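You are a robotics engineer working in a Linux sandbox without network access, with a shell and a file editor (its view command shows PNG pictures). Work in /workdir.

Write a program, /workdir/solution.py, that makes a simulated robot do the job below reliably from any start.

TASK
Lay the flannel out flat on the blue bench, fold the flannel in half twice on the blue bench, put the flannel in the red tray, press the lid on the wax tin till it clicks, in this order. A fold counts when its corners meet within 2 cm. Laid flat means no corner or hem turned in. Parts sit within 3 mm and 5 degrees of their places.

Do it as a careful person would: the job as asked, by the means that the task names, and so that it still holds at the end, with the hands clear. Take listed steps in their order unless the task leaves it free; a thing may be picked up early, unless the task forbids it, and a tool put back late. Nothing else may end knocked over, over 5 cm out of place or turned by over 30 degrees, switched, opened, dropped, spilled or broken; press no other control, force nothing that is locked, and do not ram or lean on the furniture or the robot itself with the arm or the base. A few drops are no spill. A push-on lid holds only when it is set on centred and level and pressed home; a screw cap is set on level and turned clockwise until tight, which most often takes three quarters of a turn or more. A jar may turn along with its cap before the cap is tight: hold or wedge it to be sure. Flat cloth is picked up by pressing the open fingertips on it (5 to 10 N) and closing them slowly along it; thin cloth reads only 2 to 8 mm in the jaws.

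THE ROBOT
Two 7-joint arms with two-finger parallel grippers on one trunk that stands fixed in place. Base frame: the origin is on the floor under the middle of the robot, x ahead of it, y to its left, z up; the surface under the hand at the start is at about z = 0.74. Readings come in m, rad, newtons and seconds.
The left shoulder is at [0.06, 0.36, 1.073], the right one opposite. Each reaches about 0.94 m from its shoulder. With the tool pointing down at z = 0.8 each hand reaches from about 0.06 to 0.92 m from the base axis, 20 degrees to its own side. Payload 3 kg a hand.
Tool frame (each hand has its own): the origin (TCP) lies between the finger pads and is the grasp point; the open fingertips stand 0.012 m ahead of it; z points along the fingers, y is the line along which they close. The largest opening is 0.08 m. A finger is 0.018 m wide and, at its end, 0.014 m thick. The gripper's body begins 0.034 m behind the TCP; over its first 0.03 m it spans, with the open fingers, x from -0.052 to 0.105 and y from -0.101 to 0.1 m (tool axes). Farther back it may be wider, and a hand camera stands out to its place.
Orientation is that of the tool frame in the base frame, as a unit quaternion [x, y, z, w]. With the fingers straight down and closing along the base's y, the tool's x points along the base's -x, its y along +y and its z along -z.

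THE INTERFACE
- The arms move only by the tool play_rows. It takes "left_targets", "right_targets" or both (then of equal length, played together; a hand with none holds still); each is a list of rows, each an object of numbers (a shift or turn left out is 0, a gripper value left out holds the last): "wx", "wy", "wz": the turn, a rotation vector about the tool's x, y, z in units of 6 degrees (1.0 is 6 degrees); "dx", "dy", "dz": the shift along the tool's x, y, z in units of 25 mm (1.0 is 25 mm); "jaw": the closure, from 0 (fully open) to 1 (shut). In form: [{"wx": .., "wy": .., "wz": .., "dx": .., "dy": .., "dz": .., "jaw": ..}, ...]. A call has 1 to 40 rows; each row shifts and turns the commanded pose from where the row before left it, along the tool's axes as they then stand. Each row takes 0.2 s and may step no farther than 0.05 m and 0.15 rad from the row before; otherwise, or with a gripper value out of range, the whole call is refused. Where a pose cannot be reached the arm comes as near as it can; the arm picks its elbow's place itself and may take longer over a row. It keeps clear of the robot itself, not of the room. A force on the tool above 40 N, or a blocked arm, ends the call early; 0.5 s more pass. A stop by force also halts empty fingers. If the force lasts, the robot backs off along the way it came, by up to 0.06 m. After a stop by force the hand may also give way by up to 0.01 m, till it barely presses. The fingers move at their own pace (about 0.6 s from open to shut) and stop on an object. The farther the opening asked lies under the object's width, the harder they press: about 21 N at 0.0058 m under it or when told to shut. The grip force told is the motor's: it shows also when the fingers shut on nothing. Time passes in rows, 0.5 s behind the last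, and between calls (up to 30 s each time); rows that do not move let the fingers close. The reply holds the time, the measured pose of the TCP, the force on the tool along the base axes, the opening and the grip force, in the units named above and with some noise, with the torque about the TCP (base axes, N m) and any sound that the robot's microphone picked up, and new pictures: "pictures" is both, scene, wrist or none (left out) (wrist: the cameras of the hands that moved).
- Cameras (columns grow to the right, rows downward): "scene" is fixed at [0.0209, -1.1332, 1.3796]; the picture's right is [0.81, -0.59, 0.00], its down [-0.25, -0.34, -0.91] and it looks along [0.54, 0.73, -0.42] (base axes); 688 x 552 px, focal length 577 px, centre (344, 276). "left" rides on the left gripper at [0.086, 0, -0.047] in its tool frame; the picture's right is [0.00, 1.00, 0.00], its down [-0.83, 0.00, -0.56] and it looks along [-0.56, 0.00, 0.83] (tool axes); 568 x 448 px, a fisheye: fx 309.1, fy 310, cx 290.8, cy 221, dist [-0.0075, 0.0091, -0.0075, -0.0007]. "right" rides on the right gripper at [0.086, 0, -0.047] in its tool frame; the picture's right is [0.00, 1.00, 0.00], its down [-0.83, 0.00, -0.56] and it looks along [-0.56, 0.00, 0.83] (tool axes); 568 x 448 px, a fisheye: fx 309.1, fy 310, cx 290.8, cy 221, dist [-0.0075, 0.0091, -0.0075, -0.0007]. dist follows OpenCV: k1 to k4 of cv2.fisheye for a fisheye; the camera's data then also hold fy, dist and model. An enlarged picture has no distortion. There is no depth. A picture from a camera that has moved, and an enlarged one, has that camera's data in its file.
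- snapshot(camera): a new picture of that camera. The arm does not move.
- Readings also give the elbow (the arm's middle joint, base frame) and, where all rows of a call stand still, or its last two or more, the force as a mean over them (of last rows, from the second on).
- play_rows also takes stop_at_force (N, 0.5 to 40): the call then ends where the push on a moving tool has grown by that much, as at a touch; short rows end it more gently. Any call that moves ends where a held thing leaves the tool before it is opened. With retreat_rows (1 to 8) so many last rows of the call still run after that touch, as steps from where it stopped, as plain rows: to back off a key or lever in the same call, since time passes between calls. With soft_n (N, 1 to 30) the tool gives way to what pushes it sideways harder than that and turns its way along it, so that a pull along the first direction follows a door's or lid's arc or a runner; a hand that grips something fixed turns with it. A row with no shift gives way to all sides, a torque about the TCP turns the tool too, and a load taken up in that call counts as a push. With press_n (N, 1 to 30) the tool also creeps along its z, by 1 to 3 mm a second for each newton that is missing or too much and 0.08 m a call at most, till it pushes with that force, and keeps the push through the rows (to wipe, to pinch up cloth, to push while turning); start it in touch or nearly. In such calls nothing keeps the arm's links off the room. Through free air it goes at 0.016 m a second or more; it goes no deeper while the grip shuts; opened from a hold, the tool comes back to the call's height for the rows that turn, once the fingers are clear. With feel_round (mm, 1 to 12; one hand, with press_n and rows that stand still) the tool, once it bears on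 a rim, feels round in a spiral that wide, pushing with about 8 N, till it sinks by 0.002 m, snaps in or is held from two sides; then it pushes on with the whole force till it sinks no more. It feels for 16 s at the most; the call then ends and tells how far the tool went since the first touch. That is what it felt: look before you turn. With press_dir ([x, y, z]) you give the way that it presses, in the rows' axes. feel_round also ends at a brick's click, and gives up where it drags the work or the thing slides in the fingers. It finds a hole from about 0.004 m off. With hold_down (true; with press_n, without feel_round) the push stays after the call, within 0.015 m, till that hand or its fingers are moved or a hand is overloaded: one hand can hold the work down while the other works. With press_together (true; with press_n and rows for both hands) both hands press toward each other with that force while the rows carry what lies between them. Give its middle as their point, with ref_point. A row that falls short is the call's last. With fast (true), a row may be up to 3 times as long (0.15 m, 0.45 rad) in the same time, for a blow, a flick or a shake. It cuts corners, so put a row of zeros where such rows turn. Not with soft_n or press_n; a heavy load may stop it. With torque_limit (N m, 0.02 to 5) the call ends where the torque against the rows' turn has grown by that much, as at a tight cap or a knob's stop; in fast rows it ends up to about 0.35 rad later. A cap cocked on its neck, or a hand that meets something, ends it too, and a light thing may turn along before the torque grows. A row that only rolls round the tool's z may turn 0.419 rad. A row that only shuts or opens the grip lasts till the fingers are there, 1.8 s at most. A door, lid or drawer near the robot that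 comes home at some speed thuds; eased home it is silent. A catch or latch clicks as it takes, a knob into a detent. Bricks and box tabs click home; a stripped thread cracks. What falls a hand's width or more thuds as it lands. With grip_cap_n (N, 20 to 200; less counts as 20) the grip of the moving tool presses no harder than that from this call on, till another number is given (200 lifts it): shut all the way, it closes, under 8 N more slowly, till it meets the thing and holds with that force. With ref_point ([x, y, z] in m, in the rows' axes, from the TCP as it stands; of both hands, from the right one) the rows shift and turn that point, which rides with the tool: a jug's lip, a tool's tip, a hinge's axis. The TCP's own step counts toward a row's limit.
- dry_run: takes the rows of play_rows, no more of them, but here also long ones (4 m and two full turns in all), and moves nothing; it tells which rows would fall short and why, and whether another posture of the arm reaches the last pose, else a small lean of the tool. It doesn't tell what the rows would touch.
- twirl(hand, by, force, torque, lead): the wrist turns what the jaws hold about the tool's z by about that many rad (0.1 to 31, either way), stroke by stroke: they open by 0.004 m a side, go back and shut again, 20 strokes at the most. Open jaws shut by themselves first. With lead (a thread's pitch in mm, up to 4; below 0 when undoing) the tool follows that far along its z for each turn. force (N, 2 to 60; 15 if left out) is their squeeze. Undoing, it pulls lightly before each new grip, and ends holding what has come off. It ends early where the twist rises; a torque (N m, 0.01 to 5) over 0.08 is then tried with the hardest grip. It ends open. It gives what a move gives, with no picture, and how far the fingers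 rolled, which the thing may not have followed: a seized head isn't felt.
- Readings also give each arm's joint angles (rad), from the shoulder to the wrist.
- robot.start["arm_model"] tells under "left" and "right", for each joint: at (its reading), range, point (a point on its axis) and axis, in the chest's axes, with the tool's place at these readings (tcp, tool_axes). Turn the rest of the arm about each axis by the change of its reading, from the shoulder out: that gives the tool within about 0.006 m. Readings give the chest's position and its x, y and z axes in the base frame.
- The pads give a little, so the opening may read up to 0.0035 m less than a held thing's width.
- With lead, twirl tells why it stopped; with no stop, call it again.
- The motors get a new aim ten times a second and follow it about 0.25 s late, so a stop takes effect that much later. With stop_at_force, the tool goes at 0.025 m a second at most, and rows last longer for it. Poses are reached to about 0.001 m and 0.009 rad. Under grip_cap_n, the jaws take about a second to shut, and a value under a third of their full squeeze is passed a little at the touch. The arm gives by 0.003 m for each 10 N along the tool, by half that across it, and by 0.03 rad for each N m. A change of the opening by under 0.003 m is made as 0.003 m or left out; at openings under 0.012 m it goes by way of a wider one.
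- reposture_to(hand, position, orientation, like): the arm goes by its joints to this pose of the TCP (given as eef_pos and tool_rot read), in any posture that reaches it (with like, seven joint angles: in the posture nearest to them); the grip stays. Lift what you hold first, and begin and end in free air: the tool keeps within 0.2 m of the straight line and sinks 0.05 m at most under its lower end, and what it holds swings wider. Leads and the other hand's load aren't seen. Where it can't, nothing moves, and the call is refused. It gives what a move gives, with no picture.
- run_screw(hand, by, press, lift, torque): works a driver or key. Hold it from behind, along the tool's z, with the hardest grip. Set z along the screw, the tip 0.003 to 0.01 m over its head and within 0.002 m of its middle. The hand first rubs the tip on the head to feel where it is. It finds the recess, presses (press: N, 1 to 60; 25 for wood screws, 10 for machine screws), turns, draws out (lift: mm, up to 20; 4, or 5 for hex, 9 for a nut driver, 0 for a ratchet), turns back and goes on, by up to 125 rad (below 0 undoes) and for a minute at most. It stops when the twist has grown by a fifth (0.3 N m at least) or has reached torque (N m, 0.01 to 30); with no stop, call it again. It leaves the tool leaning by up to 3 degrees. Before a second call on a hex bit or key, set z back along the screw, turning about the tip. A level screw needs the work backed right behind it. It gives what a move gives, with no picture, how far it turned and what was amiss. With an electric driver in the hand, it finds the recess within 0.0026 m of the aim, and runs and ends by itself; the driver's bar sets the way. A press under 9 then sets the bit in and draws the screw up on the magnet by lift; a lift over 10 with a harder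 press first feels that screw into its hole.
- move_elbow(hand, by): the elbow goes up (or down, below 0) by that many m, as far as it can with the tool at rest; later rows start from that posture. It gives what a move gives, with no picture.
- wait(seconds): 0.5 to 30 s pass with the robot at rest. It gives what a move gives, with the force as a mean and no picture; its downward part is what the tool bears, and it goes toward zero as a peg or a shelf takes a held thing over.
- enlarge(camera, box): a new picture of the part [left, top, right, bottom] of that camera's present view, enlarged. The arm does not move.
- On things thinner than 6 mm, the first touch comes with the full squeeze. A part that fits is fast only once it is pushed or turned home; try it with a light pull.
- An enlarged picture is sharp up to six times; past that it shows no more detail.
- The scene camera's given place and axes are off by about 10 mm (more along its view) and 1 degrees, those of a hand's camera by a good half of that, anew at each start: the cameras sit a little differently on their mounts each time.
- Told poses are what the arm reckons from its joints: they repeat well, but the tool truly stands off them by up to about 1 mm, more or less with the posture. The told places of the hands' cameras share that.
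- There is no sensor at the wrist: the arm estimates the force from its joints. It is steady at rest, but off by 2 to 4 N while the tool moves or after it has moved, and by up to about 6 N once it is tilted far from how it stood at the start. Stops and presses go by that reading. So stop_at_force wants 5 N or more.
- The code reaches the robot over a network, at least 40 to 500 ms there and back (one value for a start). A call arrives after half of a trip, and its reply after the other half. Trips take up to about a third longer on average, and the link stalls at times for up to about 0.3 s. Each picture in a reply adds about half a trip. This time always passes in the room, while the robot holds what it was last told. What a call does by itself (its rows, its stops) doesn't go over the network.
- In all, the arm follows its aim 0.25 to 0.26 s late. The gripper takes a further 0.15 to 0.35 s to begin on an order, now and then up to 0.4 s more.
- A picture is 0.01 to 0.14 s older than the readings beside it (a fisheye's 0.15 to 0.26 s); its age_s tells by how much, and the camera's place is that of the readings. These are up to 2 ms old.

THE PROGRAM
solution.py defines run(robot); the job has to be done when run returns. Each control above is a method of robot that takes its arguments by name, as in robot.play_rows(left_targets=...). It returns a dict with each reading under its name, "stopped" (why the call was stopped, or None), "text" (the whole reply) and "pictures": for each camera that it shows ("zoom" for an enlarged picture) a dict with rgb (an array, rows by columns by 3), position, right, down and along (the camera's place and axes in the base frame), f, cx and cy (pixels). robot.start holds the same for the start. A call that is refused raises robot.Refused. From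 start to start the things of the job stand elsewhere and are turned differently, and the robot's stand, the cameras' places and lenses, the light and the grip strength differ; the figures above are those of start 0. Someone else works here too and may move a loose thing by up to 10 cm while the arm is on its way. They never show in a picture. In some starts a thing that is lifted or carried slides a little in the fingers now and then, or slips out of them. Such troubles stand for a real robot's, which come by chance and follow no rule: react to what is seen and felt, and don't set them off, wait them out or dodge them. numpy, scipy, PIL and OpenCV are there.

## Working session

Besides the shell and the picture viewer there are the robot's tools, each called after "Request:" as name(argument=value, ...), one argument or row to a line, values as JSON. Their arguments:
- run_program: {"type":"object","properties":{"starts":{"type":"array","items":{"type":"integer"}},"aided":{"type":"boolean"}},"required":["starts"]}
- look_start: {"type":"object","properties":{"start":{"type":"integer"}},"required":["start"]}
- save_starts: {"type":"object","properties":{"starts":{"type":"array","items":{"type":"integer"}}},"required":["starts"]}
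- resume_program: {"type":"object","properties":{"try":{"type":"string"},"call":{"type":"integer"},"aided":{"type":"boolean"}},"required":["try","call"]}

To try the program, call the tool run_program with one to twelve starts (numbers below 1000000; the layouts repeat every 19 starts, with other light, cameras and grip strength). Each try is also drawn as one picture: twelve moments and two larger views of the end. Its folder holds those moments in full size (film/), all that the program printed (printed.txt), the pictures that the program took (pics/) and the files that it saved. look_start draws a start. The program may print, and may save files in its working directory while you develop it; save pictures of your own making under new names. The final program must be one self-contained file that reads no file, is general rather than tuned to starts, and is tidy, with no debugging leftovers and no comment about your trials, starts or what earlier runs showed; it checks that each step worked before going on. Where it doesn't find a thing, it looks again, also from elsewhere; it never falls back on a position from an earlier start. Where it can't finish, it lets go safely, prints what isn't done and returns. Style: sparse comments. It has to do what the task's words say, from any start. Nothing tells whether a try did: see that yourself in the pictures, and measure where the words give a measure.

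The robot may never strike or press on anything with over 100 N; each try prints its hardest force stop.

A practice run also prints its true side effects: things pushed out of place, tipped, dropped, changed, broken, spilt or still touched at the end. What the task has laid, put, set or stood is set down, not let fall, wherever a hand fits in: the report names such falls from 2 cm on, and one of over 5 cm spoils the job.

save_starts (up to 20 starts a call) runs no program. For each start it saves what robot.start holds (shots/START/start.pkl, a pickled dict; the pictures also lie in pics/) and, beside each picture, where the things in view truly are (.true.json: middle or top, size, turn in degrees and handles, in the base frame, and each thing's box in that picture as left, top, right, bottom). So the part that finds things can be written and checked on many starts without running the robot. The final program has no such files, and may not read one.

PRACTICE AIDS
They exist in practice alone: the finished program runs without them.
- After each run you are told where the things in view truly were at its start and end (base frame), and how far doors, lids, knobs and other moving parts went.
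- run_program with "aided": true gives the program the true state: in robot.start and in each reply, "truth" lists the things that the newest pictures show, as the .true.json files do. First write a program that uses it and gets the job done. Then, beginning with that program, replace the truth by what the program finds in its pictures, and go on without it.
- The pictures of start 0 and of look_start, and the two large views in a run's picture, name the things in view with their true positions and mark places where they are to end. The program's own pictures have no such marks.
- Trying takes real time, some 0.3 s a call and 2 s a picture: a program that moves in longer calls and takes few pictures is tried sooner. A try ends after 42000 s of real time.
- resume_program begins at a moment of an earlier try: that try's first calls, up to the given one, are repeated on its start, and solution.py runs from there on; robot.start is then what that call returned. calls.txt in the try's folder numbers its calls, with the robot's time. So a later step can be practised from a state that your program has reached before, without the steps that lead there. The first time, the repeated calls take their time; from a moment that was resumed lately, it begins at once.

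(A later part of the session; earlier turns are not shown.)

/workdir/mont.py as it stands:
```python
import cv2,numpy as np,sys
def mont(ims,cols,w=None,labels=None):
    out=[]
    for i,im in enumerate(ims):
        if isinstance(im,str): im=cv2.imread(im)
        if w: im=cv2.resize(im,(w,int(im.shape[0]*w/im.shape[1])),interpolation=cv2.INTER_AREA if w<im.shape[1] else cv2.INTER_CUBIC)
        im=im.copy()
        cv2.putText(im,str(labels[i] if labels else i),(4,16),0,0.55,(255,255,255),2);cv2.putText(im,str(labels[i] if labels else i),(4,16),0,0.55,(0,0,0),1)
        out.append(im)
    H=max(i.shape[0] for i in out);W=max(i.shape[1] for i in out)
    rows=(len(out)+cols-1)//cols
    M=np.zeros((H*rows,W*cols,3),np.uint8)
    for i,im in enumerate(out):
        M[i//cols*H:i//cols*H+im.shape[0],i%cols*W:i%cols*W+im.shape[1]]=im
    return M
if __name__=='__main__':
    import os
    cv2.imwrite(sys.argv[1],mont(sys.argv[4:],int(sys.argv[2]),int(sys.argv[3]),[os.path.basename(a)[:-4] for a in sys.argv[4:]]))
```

View /workdir/tmp/m.png

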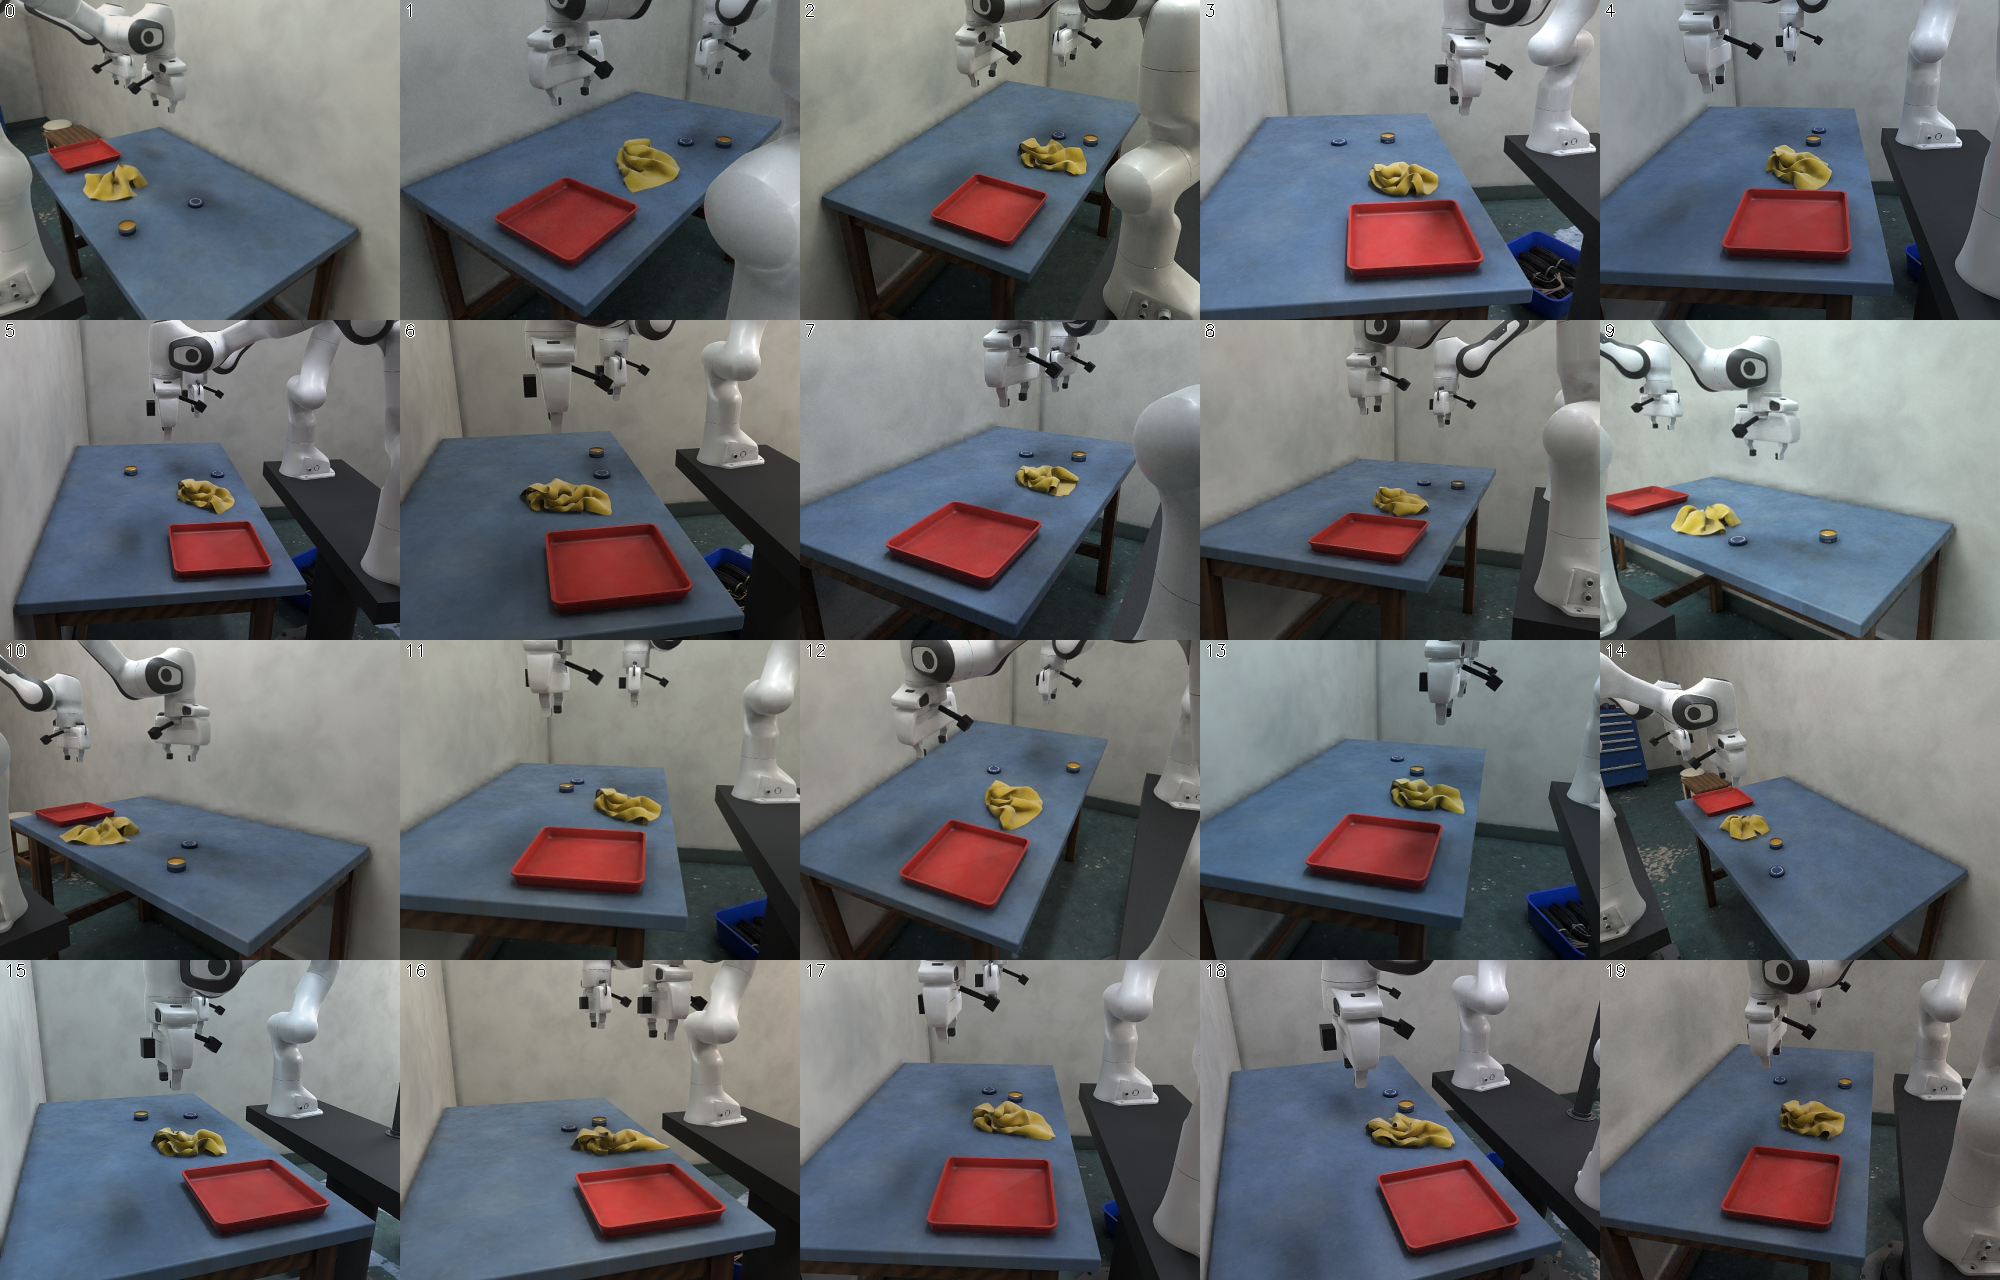

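```bash
cd /workdir; python3 -c "
from mont import *
ims=[cv2.imread(f'shots/{i}/pics/000_left.png') for i in range(20)]
cv2.imwrite('tmp/m.png',mont(ims,5,400))
"
python3 -c "import mujoco; print(mujoco.__version__)"; python3 -c "import numba"; python3 -c "import skimage"; python3 -c "import sklearn"
python3 -c "
import json,pickle
for i in range(20):
    t=json.load(open(f'shots/{i}/pics/000_scene.true.json'))['things']
    d=pickle.load(open(f'shots/{i}/start.pkl','rb'))
    g={o['name']:o for o in t}
    print(i,g['blue bench']['top'][:2],g['blue bench']['yaw'],g['red tray']['centre'][:2],g['wax tin']['centre'][:2],g['wax tin lid']['centre'][:2],g['flannel']['centre'][:2], d['arm_model']['left']['point'][0],d['chest position'], d['pictures']['left']['f'],d['pictures']['left']['rgb'].shape,d['left_tool_rot'])
"
```

```text
3.10.0
0 [0.597, -0.15] -90.0 [0.45, 0.28] [0.358, -0.33] [0.617, -0.331] [0.463, -0.04] [0.06, 0.36, 0.0] [0.0001, 0.0001, 1.0731] 309.1 (448, 568, 3) [0.0, 1.0, 0.0, 0.0]
1 [0.698, -0.2] -90.0 [0.55, 0.23] [0.432, -0.412] [0.542, -0.353] [0.579, -0.124] [0.06, 0.36, 0.0] [-0.0, 0.0, 1.073] 309.1 (448, 568, 3) [-0.001, 1.0, 0.0, 0.0]
2 [0.648, -0.2] -90.0 [0.5, 0.23] [0.388, -0.311] [0.512, -0.31] [0.48, -0.119] [0.06, 0.36, 0.0] [0.0001, -0.0001, 1.0731] 309.1 (448, 568, 3) [-0.001, 1.0, 0.0, 0.0]
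3 [0.748, -0.25] -90.0 [0.6, 0.18] [0.599, -0.466] [0.77, -0.459] [0.6, -0.114] [0.06, 0.36, 0.0] [0.0001, -0.0, 1.073] 309.1 (448, 568, 3) [-0.001, 1.0, 0.0, 0.0]
4 [0.598, -0.2] -90.0 [0.45, 0.23] [0.423, -0.297] [0.408, -0.439] [0.476, -0.074] [0.06, 0.36, 0.0] [-0.0, -0.0001, 1.0731] 309.1 (448, 568, 3) [-0.001, 1.0, 0.0, 0.0]
5 [0.648, -0.2] -90.0 [0.5, 0.23] [0.737, -0.397] [0.394, -0.346] [0.495, -0.135] [0.06, 0.36, 0.0] [-0.0, -0.0, 1.073] 309.1 (448, 568, 3) [0.0, 1.0, 0.0, 0.0]
6 [0.698, -0.2] -90.0 [0.55, 0.23] [0.466, -0.47] [0.48, -0.277] [0.628, -0.106] [0.06, 0.36, 0.0] [0.0, -0.0, 1.0731] 309.1 (448, 568, 3) [0.0, 1.0, 0.0, 0.0]
7 [0.648, -0.2] -90.0 [0.5, 0.23] [0.474, -0.463] [0.661, -0.418] [0.502, -0.189] [0.06, 0.36, 0.0] [0.0002, -0.0001, 1.0728] 309.1 (448, 568, 3) [0.0, 1.0, 0.0, 0.0]
8 [0.698, -0.2] -90.0 [0.55, 0.23] [0.444, -0.372] [0.584, -0.392] [0.601, -0.099] [0.06, 0.36, 0.0] [0.0001, 0.0001, 1.0729] 309.1 (448, 568, 3) [0.0, 1.0, 0.0, -0.001]
9 [0.698, -0.2] -90.0 [0.55, 0.23] [0.66, -0.537] [0.49, -0.338] [0.549, -0.141] [0.06, 0.36, 0.0] [-0.0, 0.0001, 1.0729] 309.1 (448, 568, 3) [0.0, 1.0, 0.0, 0.0]
10 [0.698, -0.2] -90.0 [0.55, 0.23] [0.478, -0.474] [0.632, -0.371] [0.509, -0.075] [0.06, 0.36, 0.0] [0.0001, -0.0, 1.0731] 309.1 (448, 568, 3) [-0.001, 1.0, 0.0, 0.0]
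11 [0.698, -0.2] -90.0 [0.55, 0.23] [0.71, -0.318] [0.695, -0.444] [0.503, -0.132] [0.06, 0.36, 0.0] [0.0, -0.0002, 1.0731] 309.1 (448, 568, 3) [0.0, 1.0, 0.0, 0.0]
12 [0.698, -0.2] -90.0 [0.55, 0.23] [0.427, -0.401] [0.706, -0.279] [0.57, -0.075] [0.06, 0.36, 0.0] [0.0001, 0.0, 1.073] 309.1 (448, 568, 3) [-0.001, 1.0, 0.0, 0.0]
13 [0.748, -0.3] -90.0 [0.6, 0.13] [0.632, -0.435] [0.747, -0.594] [0.578, -0.204] [0.06, 0.36, 0.0] [0.0002, 0.0, 1.0729] 309.1 (448, 568, 3) [-0.001, 1.0, 0.001, 0.0]
14 [0.748, -0.25] -90.0 [0.6, 0.18] [0.615, -0.327] [0.532, -0.468] [0.582, -0.121] [0.06, 0.36, 0.0] [-0.0, -0.0002, 1.0734] 309.1 (448, 568, 3) [0.0, 1.0, 0.0, 0.0]
15 [0.648, -0.2] -90.0 [0.5, 0.23] [0.621, -0.433] [0.437, -0.407] [0.553, -0.104] [0.06, 0.36, 0.0] [0.0003, -0.0, 1.073] 309.1 (448, 568, 3) [0.0, 1.0, 0.0, 0.0]
16 [0.648, -0.25] -90.0 [0.5, 0.18] [0.443, -0.4] [0.553, -0.379] [0.469, -0.176] [0.06, 0.36, 0.0] [-0.0001, -0.0, 1.0731] 309.1 (448, 568, 3) [-0.001, 1.0, 0.0, 0.0]
17 [0.598, -0.15] -90.0 [0.45, 0.28] [0.416, -0.295] [0.515, -0.375] [0.447, -0.098] [0.06, 0.36, 0.0] [0.0, -0.0, 1.073] 309.1 (448, 568, 3) [0.0, 1.0, 0.0, 0.0]
18 [0.598, -0.15] -90.0 [0.45, 0.28] [0.374, -0.206] [0.389, -0.34] [0.443, -0.053] [0.06, 0.36, 0.0] [-0.0, 0.0, 1.0731] 309.1 (448, 568, 3) [0.0, 1.0, 0.0, 0.0]
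19 [0.597, -0.15] -90.0 [0.45, 0.28] [0.358, -0.33] [0.617, -0.331] [0.463, -0.04] [0.06, 0.36, 0.0] [0.0001, -0.0002, 1.0732] 309.1 (448, 568, 3) [0.0, 1.0, 0.0, 0.0]Traceback (most recent call last):
  File "<string>", line 1, in <module>
    import numba
ModuleNotFoundError: No module named 'numba'
Traceback (most recent call last):
  File "<string>", line 1, in <module>
    import skimage
ModuleNotFoundError: No module named 'skimage'
Traceback (most recent call last):
  File "<string>", line 1, in <module>
    import sklearn
ModuleNotFoundError: No module named 'sklearn'
```

View /workdir/tmp/m.png

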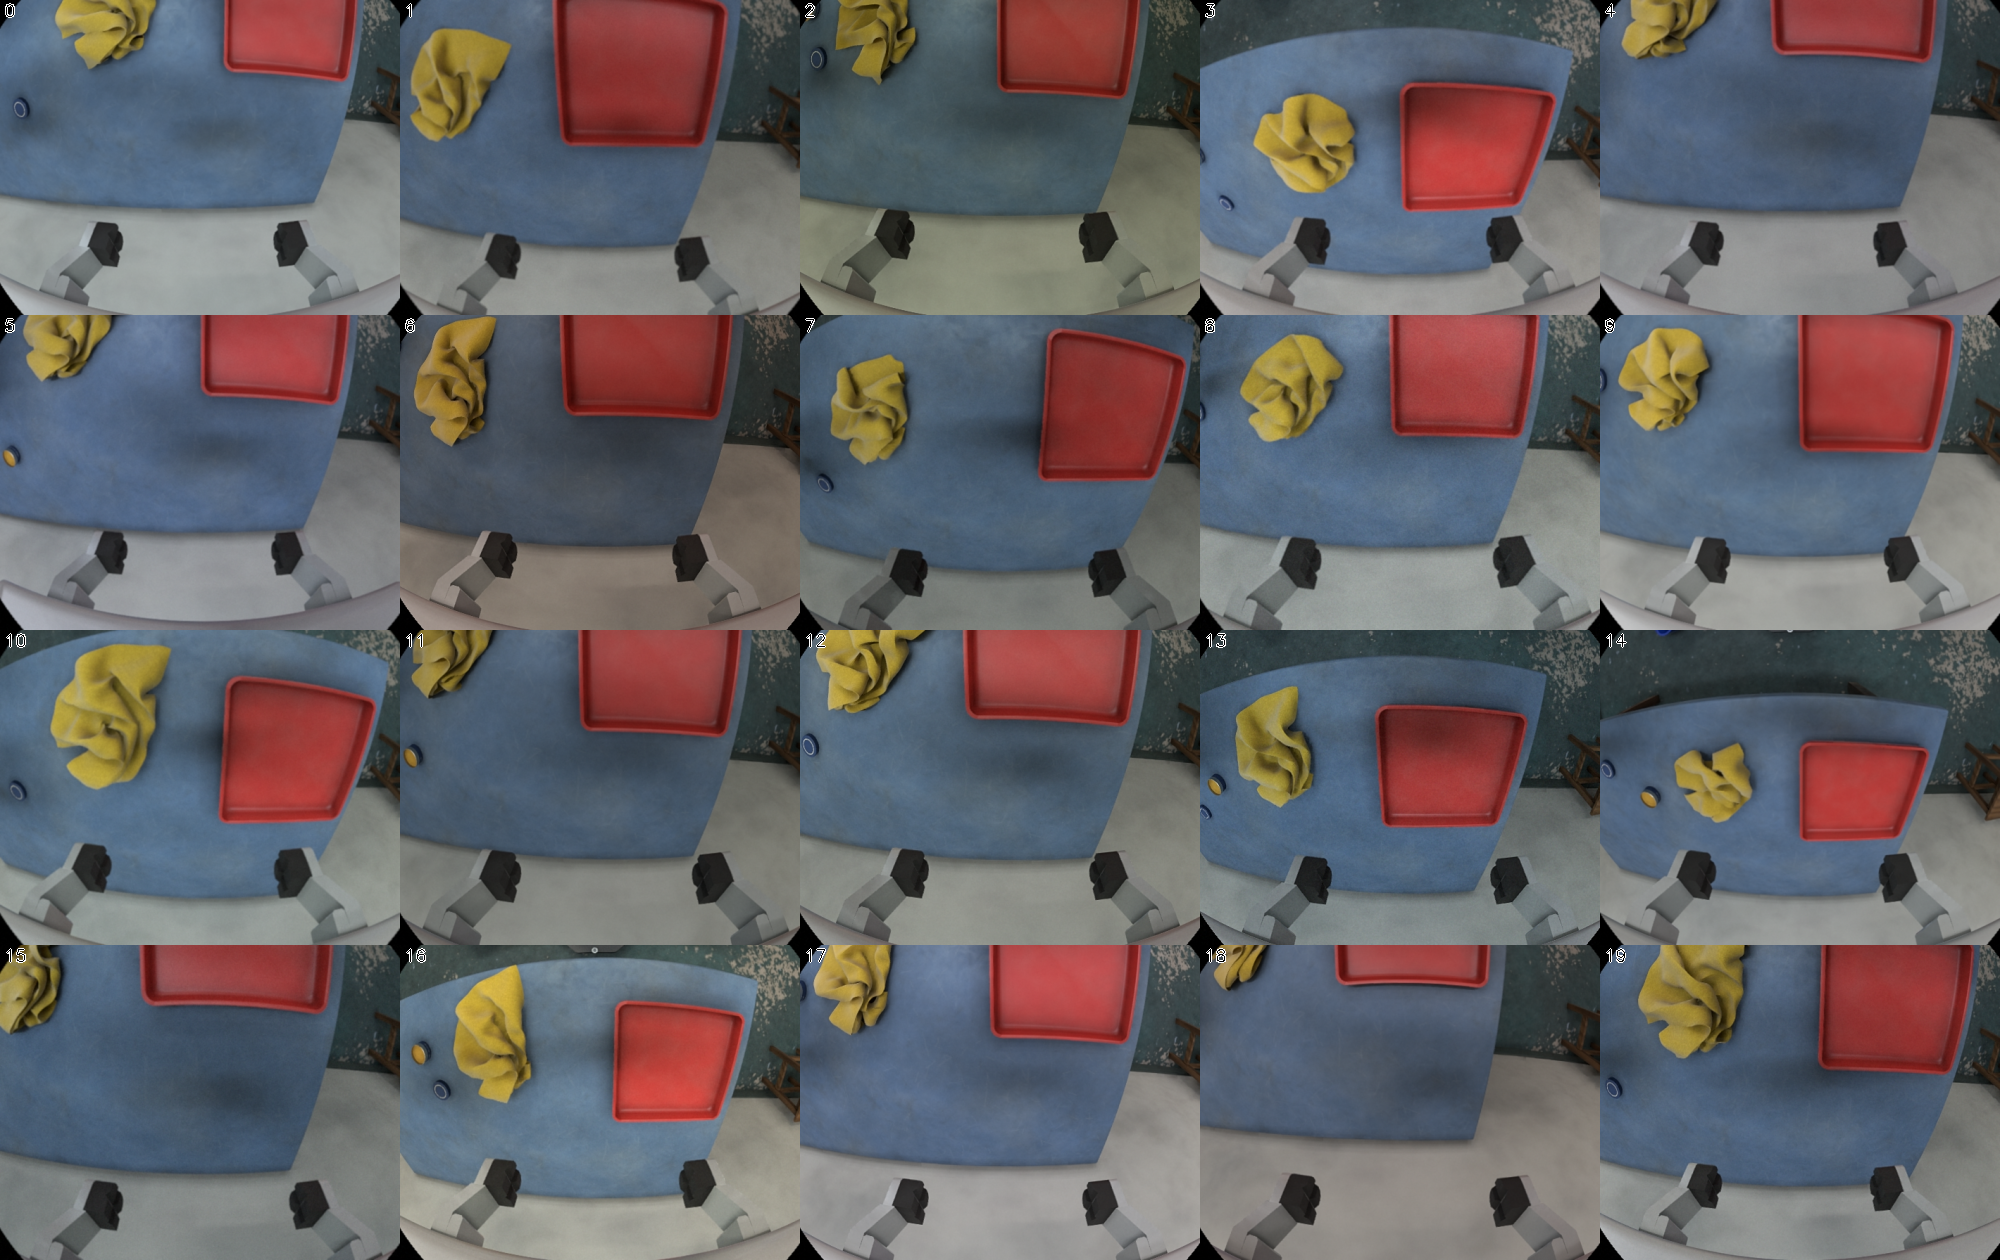

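```bash
mkdir -p /workdir/dev && cd /workdir/dev && cat > lib0.py <<'E'
import time
import numpy as np
import cv2
from scipy.spatial.transform import Rotation as Rot

HANDS = ('left', 'right')
UP = np.array([0.0, 0.0, 1.0])
DOWN = Rot.from_quat([0, 1, 0, 0])


def unit(v):
    v = np.asarray(v, float)
    return v / (np.linalg.norm(v) + 1e-12)


def frame(z, x):
    z = unit(z)
    x = unit(np.asarray(x, float) - z * np.dot(x, z))
    return Rot.from_matrix(np.c_[x, np.cross(z, x), z])


def down(yaw=0.0, pitch=0.0, roll=0.0):
    return Rot.from_euler('z', yaw, degrees=True) * DOWN * Rot.from_euler('yx', [pitch, roll], degrees=True)


class Bot:
    def __init__(self, robot):
        self.r = robot
        self.s = dict(robot.start)
        self.t0 = time.time()
        self.n = 0

    def call(self, name, **kw):
        t = time.time()
        out = getattr(self.r, name)(**kw)
        self.n += 1
        self.s.update({k: v for k, v in out.items()})
        self.log(name, out, time.time() - t)
        return out

    def log(self, name, out, dt):
        s = self.s
        print(f"#{self.n} {name} t={s['t']} real={dt:.1f} stop={out.get('stopped')}", *[
            f"{h[0]}:{s[h + '_eef_pos']} F{s[h + '_contact_force']} w{s[h + '_grip_width']} g{s[h + '_gripper_force']}" for h in HANDS])
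        for o in out.get('truth') or []:
            if o['name'] == 'flannel':
                print('    ', {k: v for k, v in o.items() if k not in ('name', 'box')})

    def pos(self, h):
        return np.array(self.s[h + '_eef_pos'], float)

    def rot(self, h):
        return Rot.from_quat(self.s[h + '_tool_rot'])

    def play(self, paths, step=0.04, turn=0.13, jaw=None, hold=0, **kw):
        cur = {h: (self.pos(h), self.rot(h)) for h in paths}
        rows = {h: [] for h in paths}
        for i in range(len(next(iter(paths.values())))):
            goal = {}
            for h in paths:
                p, R = paths[h][i]
                goal[h] = (cur[h][0] if p is None else np.asarray(p, float), cur[h][1] if R is None else R)
            n = max(1, *[int(np.ceil(max(np.linalg.norm(goal[h][0] - cur[h][0]) / step,
                                         (cur[h][1].inv() * goal[h][1]).magnitude() / turn))) for h in paths])
            for h in paths:
                p, R = cur[h]
                w = (R.inv() * goal[h][1]).as_rotvec() / n
                d = (goal[h][0] - p) / n
                for _ in range(n):
                    v = R.inv().apply(d) / 0.025
                    a = np.degrees(w) / 6
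                    rows[h].append(dict(dx=float(v[0]), dy=float(v[1]), dz=float(v[2]), wx=float(a[0]), wy=float(a[1]), wz=float(a[2])))
                    R = R * Rot.from_rotvec(w)
            cur = goal
        for h in paths:
            rows[h] += [dict(dx=0.0) for _ in range(hold)]
            if jaw and h in jaw:
                rows[h][0]['jaw'] = jaw[h]
        n = len(next(iter(rows.values())))
        pics = kw.pop('pictures', None)
        for a in range(0, n, 40):
            k = dict(kw)
            if pics and a + 40 >= n:
                k['pictures'] = pics
            out = self.call('play_rows', **{h + '_targets': rows[h][a:a + 40] for h in rows}, **k)
            if out['stopped']:
                break
        return out

    def move(self, h, p=None, R=None, **kw):
        return self.play({h: [(p, R)]}, **kw)

    def jaw(self, h, j, **kw):
        return self.call('play_rows', **{h + '_targets': [dict(jaw=j)]}, **kw)

    def snap(self, cam):
        return self.call('snapshot', camera=cam)['pictures'][cam]

    def zoom(self, cam, box):
        return self.call('enlarge', camera=cam, box=[int(b) for b in box])['pictures']['zoom']
E
cat > e1.py <<'E'
def run(robot):
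    b = Bot(robot)
    print(robot.start.get('truth'))
    o = b.play({'left': [([0.5, 0.25, 1.1], None)], 'right': [([0.42, -0.04, 1.0], down(0, -34))]}, pictures='both')
    print(o['text'])
    print(o.keys())
    z = b.zoom('right', [150, 90, 430, 350])
    print({k: (v if k != 'rgb' else v.shape) for k, v in z.items()})
    z = b.zoom('right', [250, 180, 330, 260])
    print({k: (v if k != 'rgb' else v.shape) for k, v in z.items()})
    b.move('right', [0.484, -0.135, 0.80], down(90), jaw={'right': 0.4}, pictures='wrist')
    o = b.move('right', [0.484, -0.135, 0.74], step=0.01, stop_at_force=6, pictures='wrist')
    print(o['text'])
    o = b.call('play_rows', right_targets=[dict(jaw=0.4 + 0.1 * i) for i in range(7)] + [dict(jaw=1)] * 3, press_n=7, pictures='wrist')
    print(o['text'])
    b.move('right', [0.484, -0.1, 0.9], pictures='both')
    b.move('right', [0.5, -0.06, 1.2], pictures='both')
    o = b.call('wait', seconds=2)
    b.snap('scene')
E
cat lib0.py e1.py > ../solution.py
```

```text
(no output)
```

Request:
run_program(
  starts=[0],
  aided=true,
)

```text
start 0: the program ran to its end; ended at 19 s after 10 calls; force stops 0; side effects: bf flannel is still touched; picture: runs/002_start0/film.png
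truly, at the start (base frame, m): flannel middle [0.463, -0.04, 0.761], its own corners [[0.476, -0.032, 0.741], [0.558, -0.106, 0.741], [0.484, -0.158, 0.741], [0.381, 0.051, 0.742]], 31% lying open; blue bench top [0.597, -0.15, 0.74], turned -90.0 degrees; red tray top [0.45, 0.28, 0.744], turned -90.0 degrees; wax tin middle [0.358, -0.33, 0.753], turned -133.0 degrees; wax tin lid middle [0.617, -0.331, 0.746], turned -179.0 degrees; red tray middle [0.45, 0.28, 0.755], turned -90.0 degrees
truly, at the end (base frame, m): flannel middle [0.494, -0.049, 0.972], its own corners [[0.449, -0.038, 0.759], [0.472, -0.114, 0.926], [0.484, -0.078, 1.202], [0.529, -0.079, 0.871]], 10% lying open; blue bench top [0.597, -0.15, 0.74], turned -90.0 degrees; red tray top [0.45, 0.28, 0.744], turned -90.0 degrees; wax tin middle [0.358, -0.33, 0.753], turned -133.0 degrees; wax tin lid middle [0.617, -0.331, 0.746], turned -179.0 degrees; red tray middle [0.45, 0.28, 0.755], turned -90.0 degrees
torque: [0.05, 0.12, -0.01]
left_grip_width: 0.08
left_gripper_force: 0.1
left_joint angles: [0.26, -0.305, -0.014, 2.325, -0.003, 1.122, 0.25]
left_elbow: [0.0439, 0.3649, 1.3991]
right_eef_pos: [0.4854, -0.1344, 0.7539]
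right_tool_rot: [0.709, -0.705, 0.001, 0.001]
right_contact_force: [-0.8, -0.9, 7.2]
right_mean force: [-1.2, -0.33, 6.04]
right_ft_torque: [0.07, 0.29, -0.05]
right_grip_width: 0.0021
right_gripper_force: 19.9
right_joint angles: [-0.101, 0.571, 0.473, 2.358, -0.771, 0.363, -0.532]
right_elbow: [0.2952, -0.3459, 1.299]
right joints allow a turn about the tool's z of: [4.014, -3.316]
chest position: [0.0, 0.0001, 1.0731]
chest axes: [[1.0, 0.0, 0.0002], [0.0, 1.0, 0.0], [-0.0002, 0.0, 1.0]]
#7 play_rows t=13.8 real=11.4 stop=None l:[0.5, 0.2498, 1.1] F[1.3, -0.4, 0.9] w0.08 g0.1 r:[0.4829, -0.1013, 0.8966] F[-0.8, 0.8, -1.0] w0.0019 g20.3
     {'centre': [0.47, -0.04, 0.777], 'corners': [[0.335, 0.03, 0.741], [0.386, -0.112, 0.777], [0.559, -0.104, 0.741], [0.527, 0.014, 0.744]], 'top_z': 0.902, 'own_corners': [[0.476, -0.032, 0.741], [0.559, -0.104, 0.741], [0.476, -0.128, 0.902], [0.351, 0.024, 0.741]], 'lies_open': 0.27}
#8 play_rows t=16.3 real=16.4 stop=None l:[0.4998, 0.2499, 1.1001] F[-0.5, -1.6, 3.0] w0.08 g0.0 r:[0.4998, -0.0604, 1.1999] F[1.4, 0.4, -1.7] w0.0019 g20.5
     {'centre': [0.484, -0.048, 0.973], 'corners': [[0.411, -0.089, 0.808], [0.541, -0.121, 0.927], [0.519, -0.002, 0.886], [0.433, 0.003, 0.824]], 'top_z': 1.202, 'own_corners': [[0.4, -0.04, 0.766], [0.541, -0.121, 0.927], [0.483, -0.076, 1.201], [0.536, -0.07, 0.872]], 'lies_open': 0.12}
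#9 wait t=19.1 real=12.0 stop=None l:[0.4998, 0.2499, 1.1001] F[-0.4, -2.2, 3.1] w0.08 g0.1 r:[0.5, -0.0605, 1.1997] F[1.5, 0.9, -1.9] w0.0019 g20.2
     {'centre': [0.497, -0.047, 0.972], 'corners': [[0.43, -0.055, 0.815], [0.469, -0.111, 0.926], [0.556, -0.028, 0.888], [0.511, 0.014, 0.844]], 'top_z': 1.202, 'own_corners': [[0.459, -0.029, 0.759], [0.469, -0.111, 0.926], [0.484, -0.079, 1.202], [0.527, -0.078, 0.871]], 'lies_open': 0.1}
#10 snapshot t=19.1 real=1.3 stop=None l:[0.4998, 0.2499, 1.1001] F[-0.4, -2.2, 3.1] w0.08 g0.1 r:[0.5, -0.0605, 1.1997] F[1.5, 0.9, -1.9] w0.0019 g20.2
     {'centre': [0.496, -0.048, 0.972], 'corners': [[0.427, -0.059, 0.816], [0.468, -0.111, 0.926], [0.554, -0.028, 0.887], [0.508, 0.011, 0.843]], 'top_z': 1.202, 'own_corners': [[0.455, -0.033, 0.759], [0.468, -0.111, 0.926], [0.484, -0.079, 1.202], [0.527, -0.079, 0.871]], 'lies_open': 0.1}
```

```bash
cd /workdir; ls runs runs/002_start0 runs/002_start0/*/; cat runs/002_start0/calls.txt; head -c 9000 runs/002_start0/printed.txt
```

```text
runs:
002_start0

runs/002_start0:
calls.txt
film
film.png
pics
printed.txt
solution.py

runs/002_start0/film/:
00_0s.png
01_2s.png
02_2s.png
03_9s.png
04_9s.png
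05_14s.png
06_14s.png
07_16s.png
08_16s.png
09_19s.png
10_19s.png
11_19s.png

runs/002_start0/pics/:
000_left.json
000_left.png
000_right.json
000_right.png
000_scene.json
000_scene.png
001_left.json
001_left.png
001_right.json
001_right.png
001_scene.json
001_scene.png
002_zoom.json
002_zoom.png
003_zoom.json
003_zoom.png
004_right.json
004_right.png
005_right.json
005_right.png
007_right.json
007_right.png
008_right.json
008_right.png
008_scene.json
008_scene.png
009_right.json
009_right.png
009_scene.json
009_scene.png
011_scene.json
011_scene.png
1 2.0 s play_rows
2 2.3 s enlarge
3 2.5 s enlarge
4 5.8 s play_rows
5 8.8 s play_rows
6 12.3 s play_rows
7 13.8 s play_rows
8 16.3 s play_rows
9 19.1 s wait
10 19.2 s snapshot
[{'name': 'flannel', 'centre': [0.463, -0.04, 0.761], 'corners': [[0.338, -0.085, 0.747], [0.484, -0.158, 0.741], [0.534, 0.001, 0.756], [0.372, 0.055, 0.774]], 'top_z': 0.807, 'own_corners': [[0.476, -0.032, 0.741], [0.558, -0.106, 0.741], [0.484, -0.158, 0.741], [0.381, 0.051, 0.742]], 'lies_open': 0.31}, {'name': 'blue bench', 'top': [0.597, -0.15, 0.74], 'size': [1.18, 0.675], 'yaw': -90.0}, {'name': 'red tray', 'top': [0.45, 0.28, 0.744], 'size': [0.231, 0.231], 'yaw': -90.0}, {'name': 'wax tin', 'centre': [0.358, -0.33, 0.753], 'size': [0.052, 0.052, 0.027], 'yaw': -133.0, 'tilt': 0, 'foot_top_z': [0.74, 0.767]}, {'name': 'wax tin lid', 'centre': [0.617, -0.331, 0.746], 'size': [0.056, 0.056, 0.012], 'yaw': -179.0, 'tilt': 0, 'foot_top_z': [0.74, 0.752]}, {'name': 'red tray', 'centre': [0.45, 0.28, 0.755], 'size': [0.245, 0.245, 0.03], 'yaw': -90.0, 'tilt': 0, 'foot_top_z': [0.74, 0.77]}]
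#1 play_rows t=2.0 real=5.7 stop=None l:[0.4992, 0.2499, 1.1] F[1.2, -1.4, -1.1] w0.08 g0.0 r:[0.4191, -0.0409, 0.9994] F[-0.4, -1.5, -0.3] w0.08 g0.0
     {'centre': [0.463, -0.04, 0.761], 'corners': [[0.338, -0.085, 0.747], [0.484, -0.158, 0.741], [0.534, 0.001, 0.756], [0.372, 0.055, 0.774]], 'top_z': 0.807, 'own_corners': [[0.476, -0.032, 0.741], [0.558, -0.106, 0.741], [0.484, -0.158, 0.741], [0.381, 0.051, 0.742]], 'lies_open': 0.31}
t: 2.0
left_eef_pos: [0.4992, 0.2499, 1.1]
left_tool_rot: [0.0, 1.0, -0.001, 0.001]
left_contact_force: [1.2, -1.4, -1.1]
left_ft_torque: [0.28, 0.25, -0.04]
left_grip_width: 0.08
left_gripper_force: 0.0
left_joint angles: [0.26, -0.309, -0.014, 2.328, -0.003, 1.121, 0.248]
left_elbow: [0.043, 0.366, 1.399]
right_eef_pos: [0.4191, -0.0409, 0.9994]
right_tool_rot: [0.001, 0.957, -0.001, 0.292]
right_contact_force: [-0.4, -1.5, -0.3]
right_ft_torque: [0.11, 0.05, -0.01]
right_grip_width: 0.08
right_gripper_force: 0.0
right_joint angles: [-0.077, -0.325, 0.85, 2.655, -0.562, 0.326, 1.302]
right_elbow: [0.0161, -0.295, 1.3899]
left joints allow a turn about the tool's z of: [4.014, -1.92]
right joints allow a turn about the tool's z of: [1.92, -5.236]
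chest position: [0.0003, -0.0002, 1.0731]
chest axes: [[1.0, 0.0, -0.0002], [0.0, 1.0, 0.0003], [0.0002, -0.0003, 1.0]]
dict_keys(['stopped', 'text', 't', 'left_eef_pos', 'left_tool_rot', 'left_contact_force', 'left_ft_torque', 'left_grip_width', 'left_gripper_force', 'left_joint angles', 'left_elbow', 'right_eef_pos', 'right_tool_rot', 'right_contact_force', 'right_ft_torque', 'right_grip_width', 'right_gripper_force', 'right_joint angles', 'right_elbow', "left joints allow a turn about the tool's z of", "right joints allow a turn about the tool's z of", 'chest position', 'chest axes', 'truth', 'pictures'])
#2 enlarge t=2.0 real=1.5 stop=None l:[0.4992, 0.2499, 1.1] F[1.2, -1.4, -1.1] w0.08 g0.0 r:[0.4191, -0.0409, 0.9994] F[-0.4, -1.5, -0.3] w0.08 g0.0
     {'centre': [0.463, -0.04, 0.761], 'corners': [[0.338, -0.085, 0.747], [0.484, -0.158, 0.741], [0.534, 0.001, 0.756], [0.372, 0.055, 0.774]], 'top_z': 0.807, 'own_corners': [[0.476, -0.032, 0.741], [0.558, -0.106, 0.741], [0.484, -0.158, 0.741], [0.381, 0.051, 0.742]], 'lies_open': 0.31}
{'position': array([ 0.3218, -0.0413,  0.99  ]), 'right': array([0.0031, 1.    , 0.0019]), 'down': array([ 0.3731, -0.0029,  0.9278]), 'along': array([ 0.9278, -0.0021, -0.3732]), 'f': 543.3, 'cx': 285.7, 'cy': 286.1, 'age_s': 0.224, 'rgb': (568, 568, 3)}
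#3 enlarge t=2.0 real=1.3 stop=None l:[0.4992, 0.2499, 1.1] F[1.2, -1.4, -1.1] w0.08 g0.0 r:[0.4191, -0.0409, 0.9994] F[-0.4, -1.5, -0.3] w0.08 g0.0
     {'centre': [0.463, -0.04, 0.761], 'corners': [[0.338, -0.085, 0.747], [0.484, -0.158, 0.741], [0.534, 0.001, 0.756], [0.372, 0.055, 0.774]], 'top_z': 0.807, 'own_corners': [[0.476, -0.032, 0.741], [0.558, -0.106, 0.741], [0.484, -0.158, 0.741], [0.381, 0.051, 0.742]], 'lies_open': 0.31}
{'position': array([ 0.322 , -0.04  ,  0.9911]), 'right': array([0.0026, 1.    , 0.0021]), 'down': array([ 0.3733, -0.0029,  0.9277]), 'along': array([ 0.9277, -0.0016, -0.3733]), 'f': 2118.9, 'cx': 289.5, 'cy': 290.9, 'age_s': 0.223, 'rgb': (568, 568, 3)}
#4 play_rows t=5.8 real=7.4 stop=None l:[0.4994, 0.25, 1.1003] F[-1.7, -0.5, 0.2] w0.08 g0.0 r:[0.4849, -0.1343, 0.8004] F[-1.0, -0.7, -0.5] w0.0481 g0.1
     {'centre': [0.463, -0.04, 0.761], 'corners': [[0.338, -0.085, 0.747], [0.484, -0.158, 0.741], [0.534, 0.001, 0.756], [0.372, 0.055, 0.774]], 'top_z': 0.807, 'own_corners': [[0.476, -0.032, 0.741], [0.558, -0.106, 0.741], [0.484, -0.158, 0.741], [0.381, 0.051, 0.742]], 'lies_open': 0.31}
#5 play_rows t=8.8 real=15.4 stop=stopped in row 7 (right hand): the force on the tool changed by as much as was asked; the commanded pose now lies on the row's line, as far along as the tool got l:[0.4995, 0.25, 1.1003] F[-0.2, -0.6, 1.3] w0.08 g0.0 r:[0.4852, -0.1346, 0.754] F[-2.7, 1.8, 2.2] w0.0481 g0.1
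     {'centre': [0.463, -0.041, 0.76], 'corners': [[0.337, -0.084, 0.747], [0.489, -0.164, 0.742], [0.533, 0.001, 0.756], [0.371, 0.055, 0.774]], 'top_z': 0.811, 'own_corners': [[0.476, -0.032, 0.741], [0.558, -0.105, 0.741], [0.489, -0.164, 0.742], [0.381, 0.052, 0.742]], 'lies_open': 0.32}
t: 8.8
left_eef_pos: [0.4995, 0.25, 1.1003]
left_tool_rot: [0.0, 1.0, 0.0, 0.0]
left_contact_force: [-0.2, -0.6, 1.3]
left_ft_torque: [0.1, 0.08, 0.0]
left_grip_width: 0.08
left_gripper_force: 0.0
left_joint angles: [0.26, -0.307, -0.014, 2.325, -0.003, 1.122, 0.25]
left_elbow: [0.0439, 0.3649, 1.3991]
right_eef_pos: [0.4852, -0.1346, 0.754]
right_tool_rot: [0.708, -0.706, 0.001, 0.001]
right_contact_force: [-2.7, 1.8, 2.2]
right_ft_torque: [-0.04, -0.15, 0.02]
right_grip_width: 0.0481
right_gripper_force: 0.1
right_joint angles: [-0.099, 0.571, 0.471, 2.358, -0.773, 0.363, -0.527]
right_elbow: [0.2952, -0.3459, 1.299]
right joints allow a turn about the tool's z of: [4.014, -3.316]
chest position: [0.0, 0.0001, 1.0731]
chest axes: [[1.0, 0.0, 0.0001], [0.0, 1.0, 0.0], [-0.0001, 0.0, 1.0]]
stopped in row 7 (right hand): the force on the tool changed by as much as was asked; the commanded pose now lies on the row's line, as far along as the tool got
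#6 play_rows t=12.3 real=21.5 stop=None l:[0.4995, 0.25, 1.1003] F[0.5, -0.1, 0.6] w0.08 g0.1 r:[0.4854, -0.1344, 0.7539] F[-0.8, -0.9, 7.2] w0.0021 g19.9
     {'centre': [0.468, -0.042, 0.76], 'corners': [[0.356, -0.094, 0.743], [0.483, -0.165, 0.745], [0.534, 0.001, 0.756], [0.36, 0.051, 0.756]], 'top_z': 0.811, 'own_corners': [[0.476, -0.032, 0.741], [0.559, -0.105, 0.741], [0.489, -0.161, 0.76], [0.367, 0.049, 0.741]], 'lies_open': 0.3}
t: 12.3
left_eef_pos: [0.4995, 0.25, 1.1003]
left_tool_rot: [0.0, 1.0, 0.0, 0.0]
left_contact_force: [0.5, -0.1, 0.6]
left_mean force: [-0.01, -0.29, 1.03]
left_ft_torque: [0.05, 0.12, -0.01]
left_grip_width: 0.08
left_gripper_force: 0.1
left_joint angles: [0.26, -0.305, -0.014, 2.325, -0.003, 1.122, 0.25]
left_elbow: [0.0439, 0.3649, 1.3991]
right_eef_pos: [0.4854, -0.1344, 0.7539]
right_tool_rot: [0.709, -0.705, 0.001, 0.001]
right_contact_force: [-0.8, -0.9, 7.2]
right_mean force: [-1.2, -0.33, 6.04]
right_ft_torque: [0.07, 0.29, -0.05]
right_grip_width: 0.0021
right_gripper_force: 19.9
right_joint angles: [-0.101, 0.571, 0.473, 2.358, -0.771, 0.363, -0.532]
right_elbow: [0.2952, -0.3459, 1.299]
right joints allow a turn about the tool's z of: [4.014, -3.316]
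chest position: [0.0, 0.0001, 1.0731]
chest axes: [[1.0, 0.0, 0.0002], [0.0, 1.0, 0.0], [-0.0002, 0.0, 1.0]]
#7 play_rows t=13.8 real=11.4 stop=None l:[0.5, 0.2498, 1.1] F[1.3, -0.4, 0.9] w0.08 g0.1 r:[0.4829, -0.1013, 0.8966] F[-0.8, 0.8, -1.0] w0.0019 g20.3
     {'centre': [0.47, -0.04, 0.777], 'corners': [[0.335, 0.03, 0.741], [0.386, -0.112, 0.777], [0.559, -0.104, 0.741], [0.527, 0.014, 0.744]], 'top_z': 0.902, 'own_corners': [[0.476, -0.032, 0.741], [0.559, -0.104, 0.741], [0.476, -0.128, 0.902], [0.351, 0.024, 0.741]], 'lies_open': 0.27}
#8 play_rows t=16.3 real=16.4 stop=None l:[0.4998, 0.2499, 1.1001] F[-0.5, -1.6, 3.0] w0.08 g0.0 r:[0.4998, -0.0604, 1.1999] F[1.4, 0.4, -1.7] w0.0019 g20.5
     {'centre': [0.484, -0.048, 0.973], 'corners': [[0.411, -0.089, 0.808], [0.541, -0.121, 0.927], [0.519, -0.002, 0.886], [0.433, 0.003, 0.824]], 'top_z': 1.202, 'own_corners': [[0.4, -0.04, 0.766], [0.541, -0.121, 0.927], [0.483, -0.076, 1.201], [0.536, -0.07, 0.872]], 'lies_open': 0.12}
#9 wait t=19.1 real=12.0 stop=None l:[0.4998, 0.2499, 1.1001] F[-0.4, -2.2, 3.1] w0.08 g0.1 r:[0.5, -0.0605, 1.1997] F[1.5, 0.9, -1.9] w0.0019 g20.2
     {'centre': [0.497, -0.047, 0.972], 'corners': [[0.43, -0.055, 0.815], [0.469, -0.111, 0.926], [0.556, -0.028, 0.888], [0.511, 0.014, 0.844]], 'top_z': 1.202, 'own_corners': [[0.459, -0.029, 0.759], [0.469, -0.111, 0.926], [0.484, -0.079, 1.202], [0.527, -0.078, 0.871]], 'lies_open': 0.1}
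#10 snapshot t=19.1 real=1.3 stop=None l:[0.4998, 0.2499, 1.1001] F[-0.4, -2.2, 3.1] w0.08 g0.1 r:[0.5, -0.0605, 1.1997] F[1.5, 0.9, -1.9] w0.0019 g20.2
     {'centre': [0.496, -0.048, 0.972], 'corners': 
```

View /workdir/runs/002_start0/film.png

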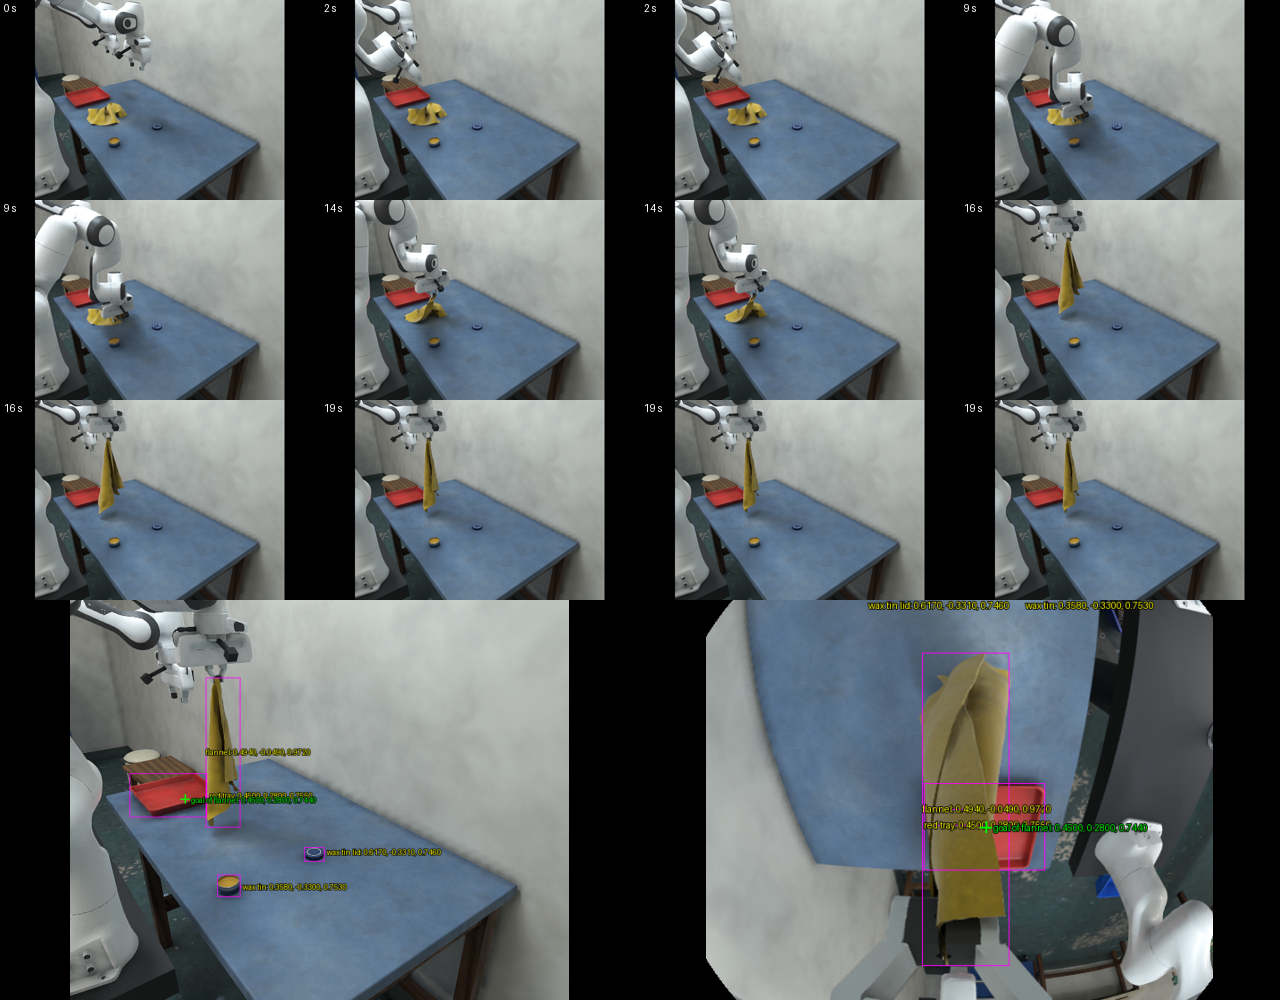

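```bash
cd /workdir; P=runs/002_start0/pics; python3 mont.py tmp/m.png 3 568 $P/001_right.png $P/002_zoom.png $P/003_zoom.png $P/004_right.png $P/005_right.png $P/007_right.png $P/008_right.png $P/009_right.png $P/011_scene.png
```

```text
(no output)
```

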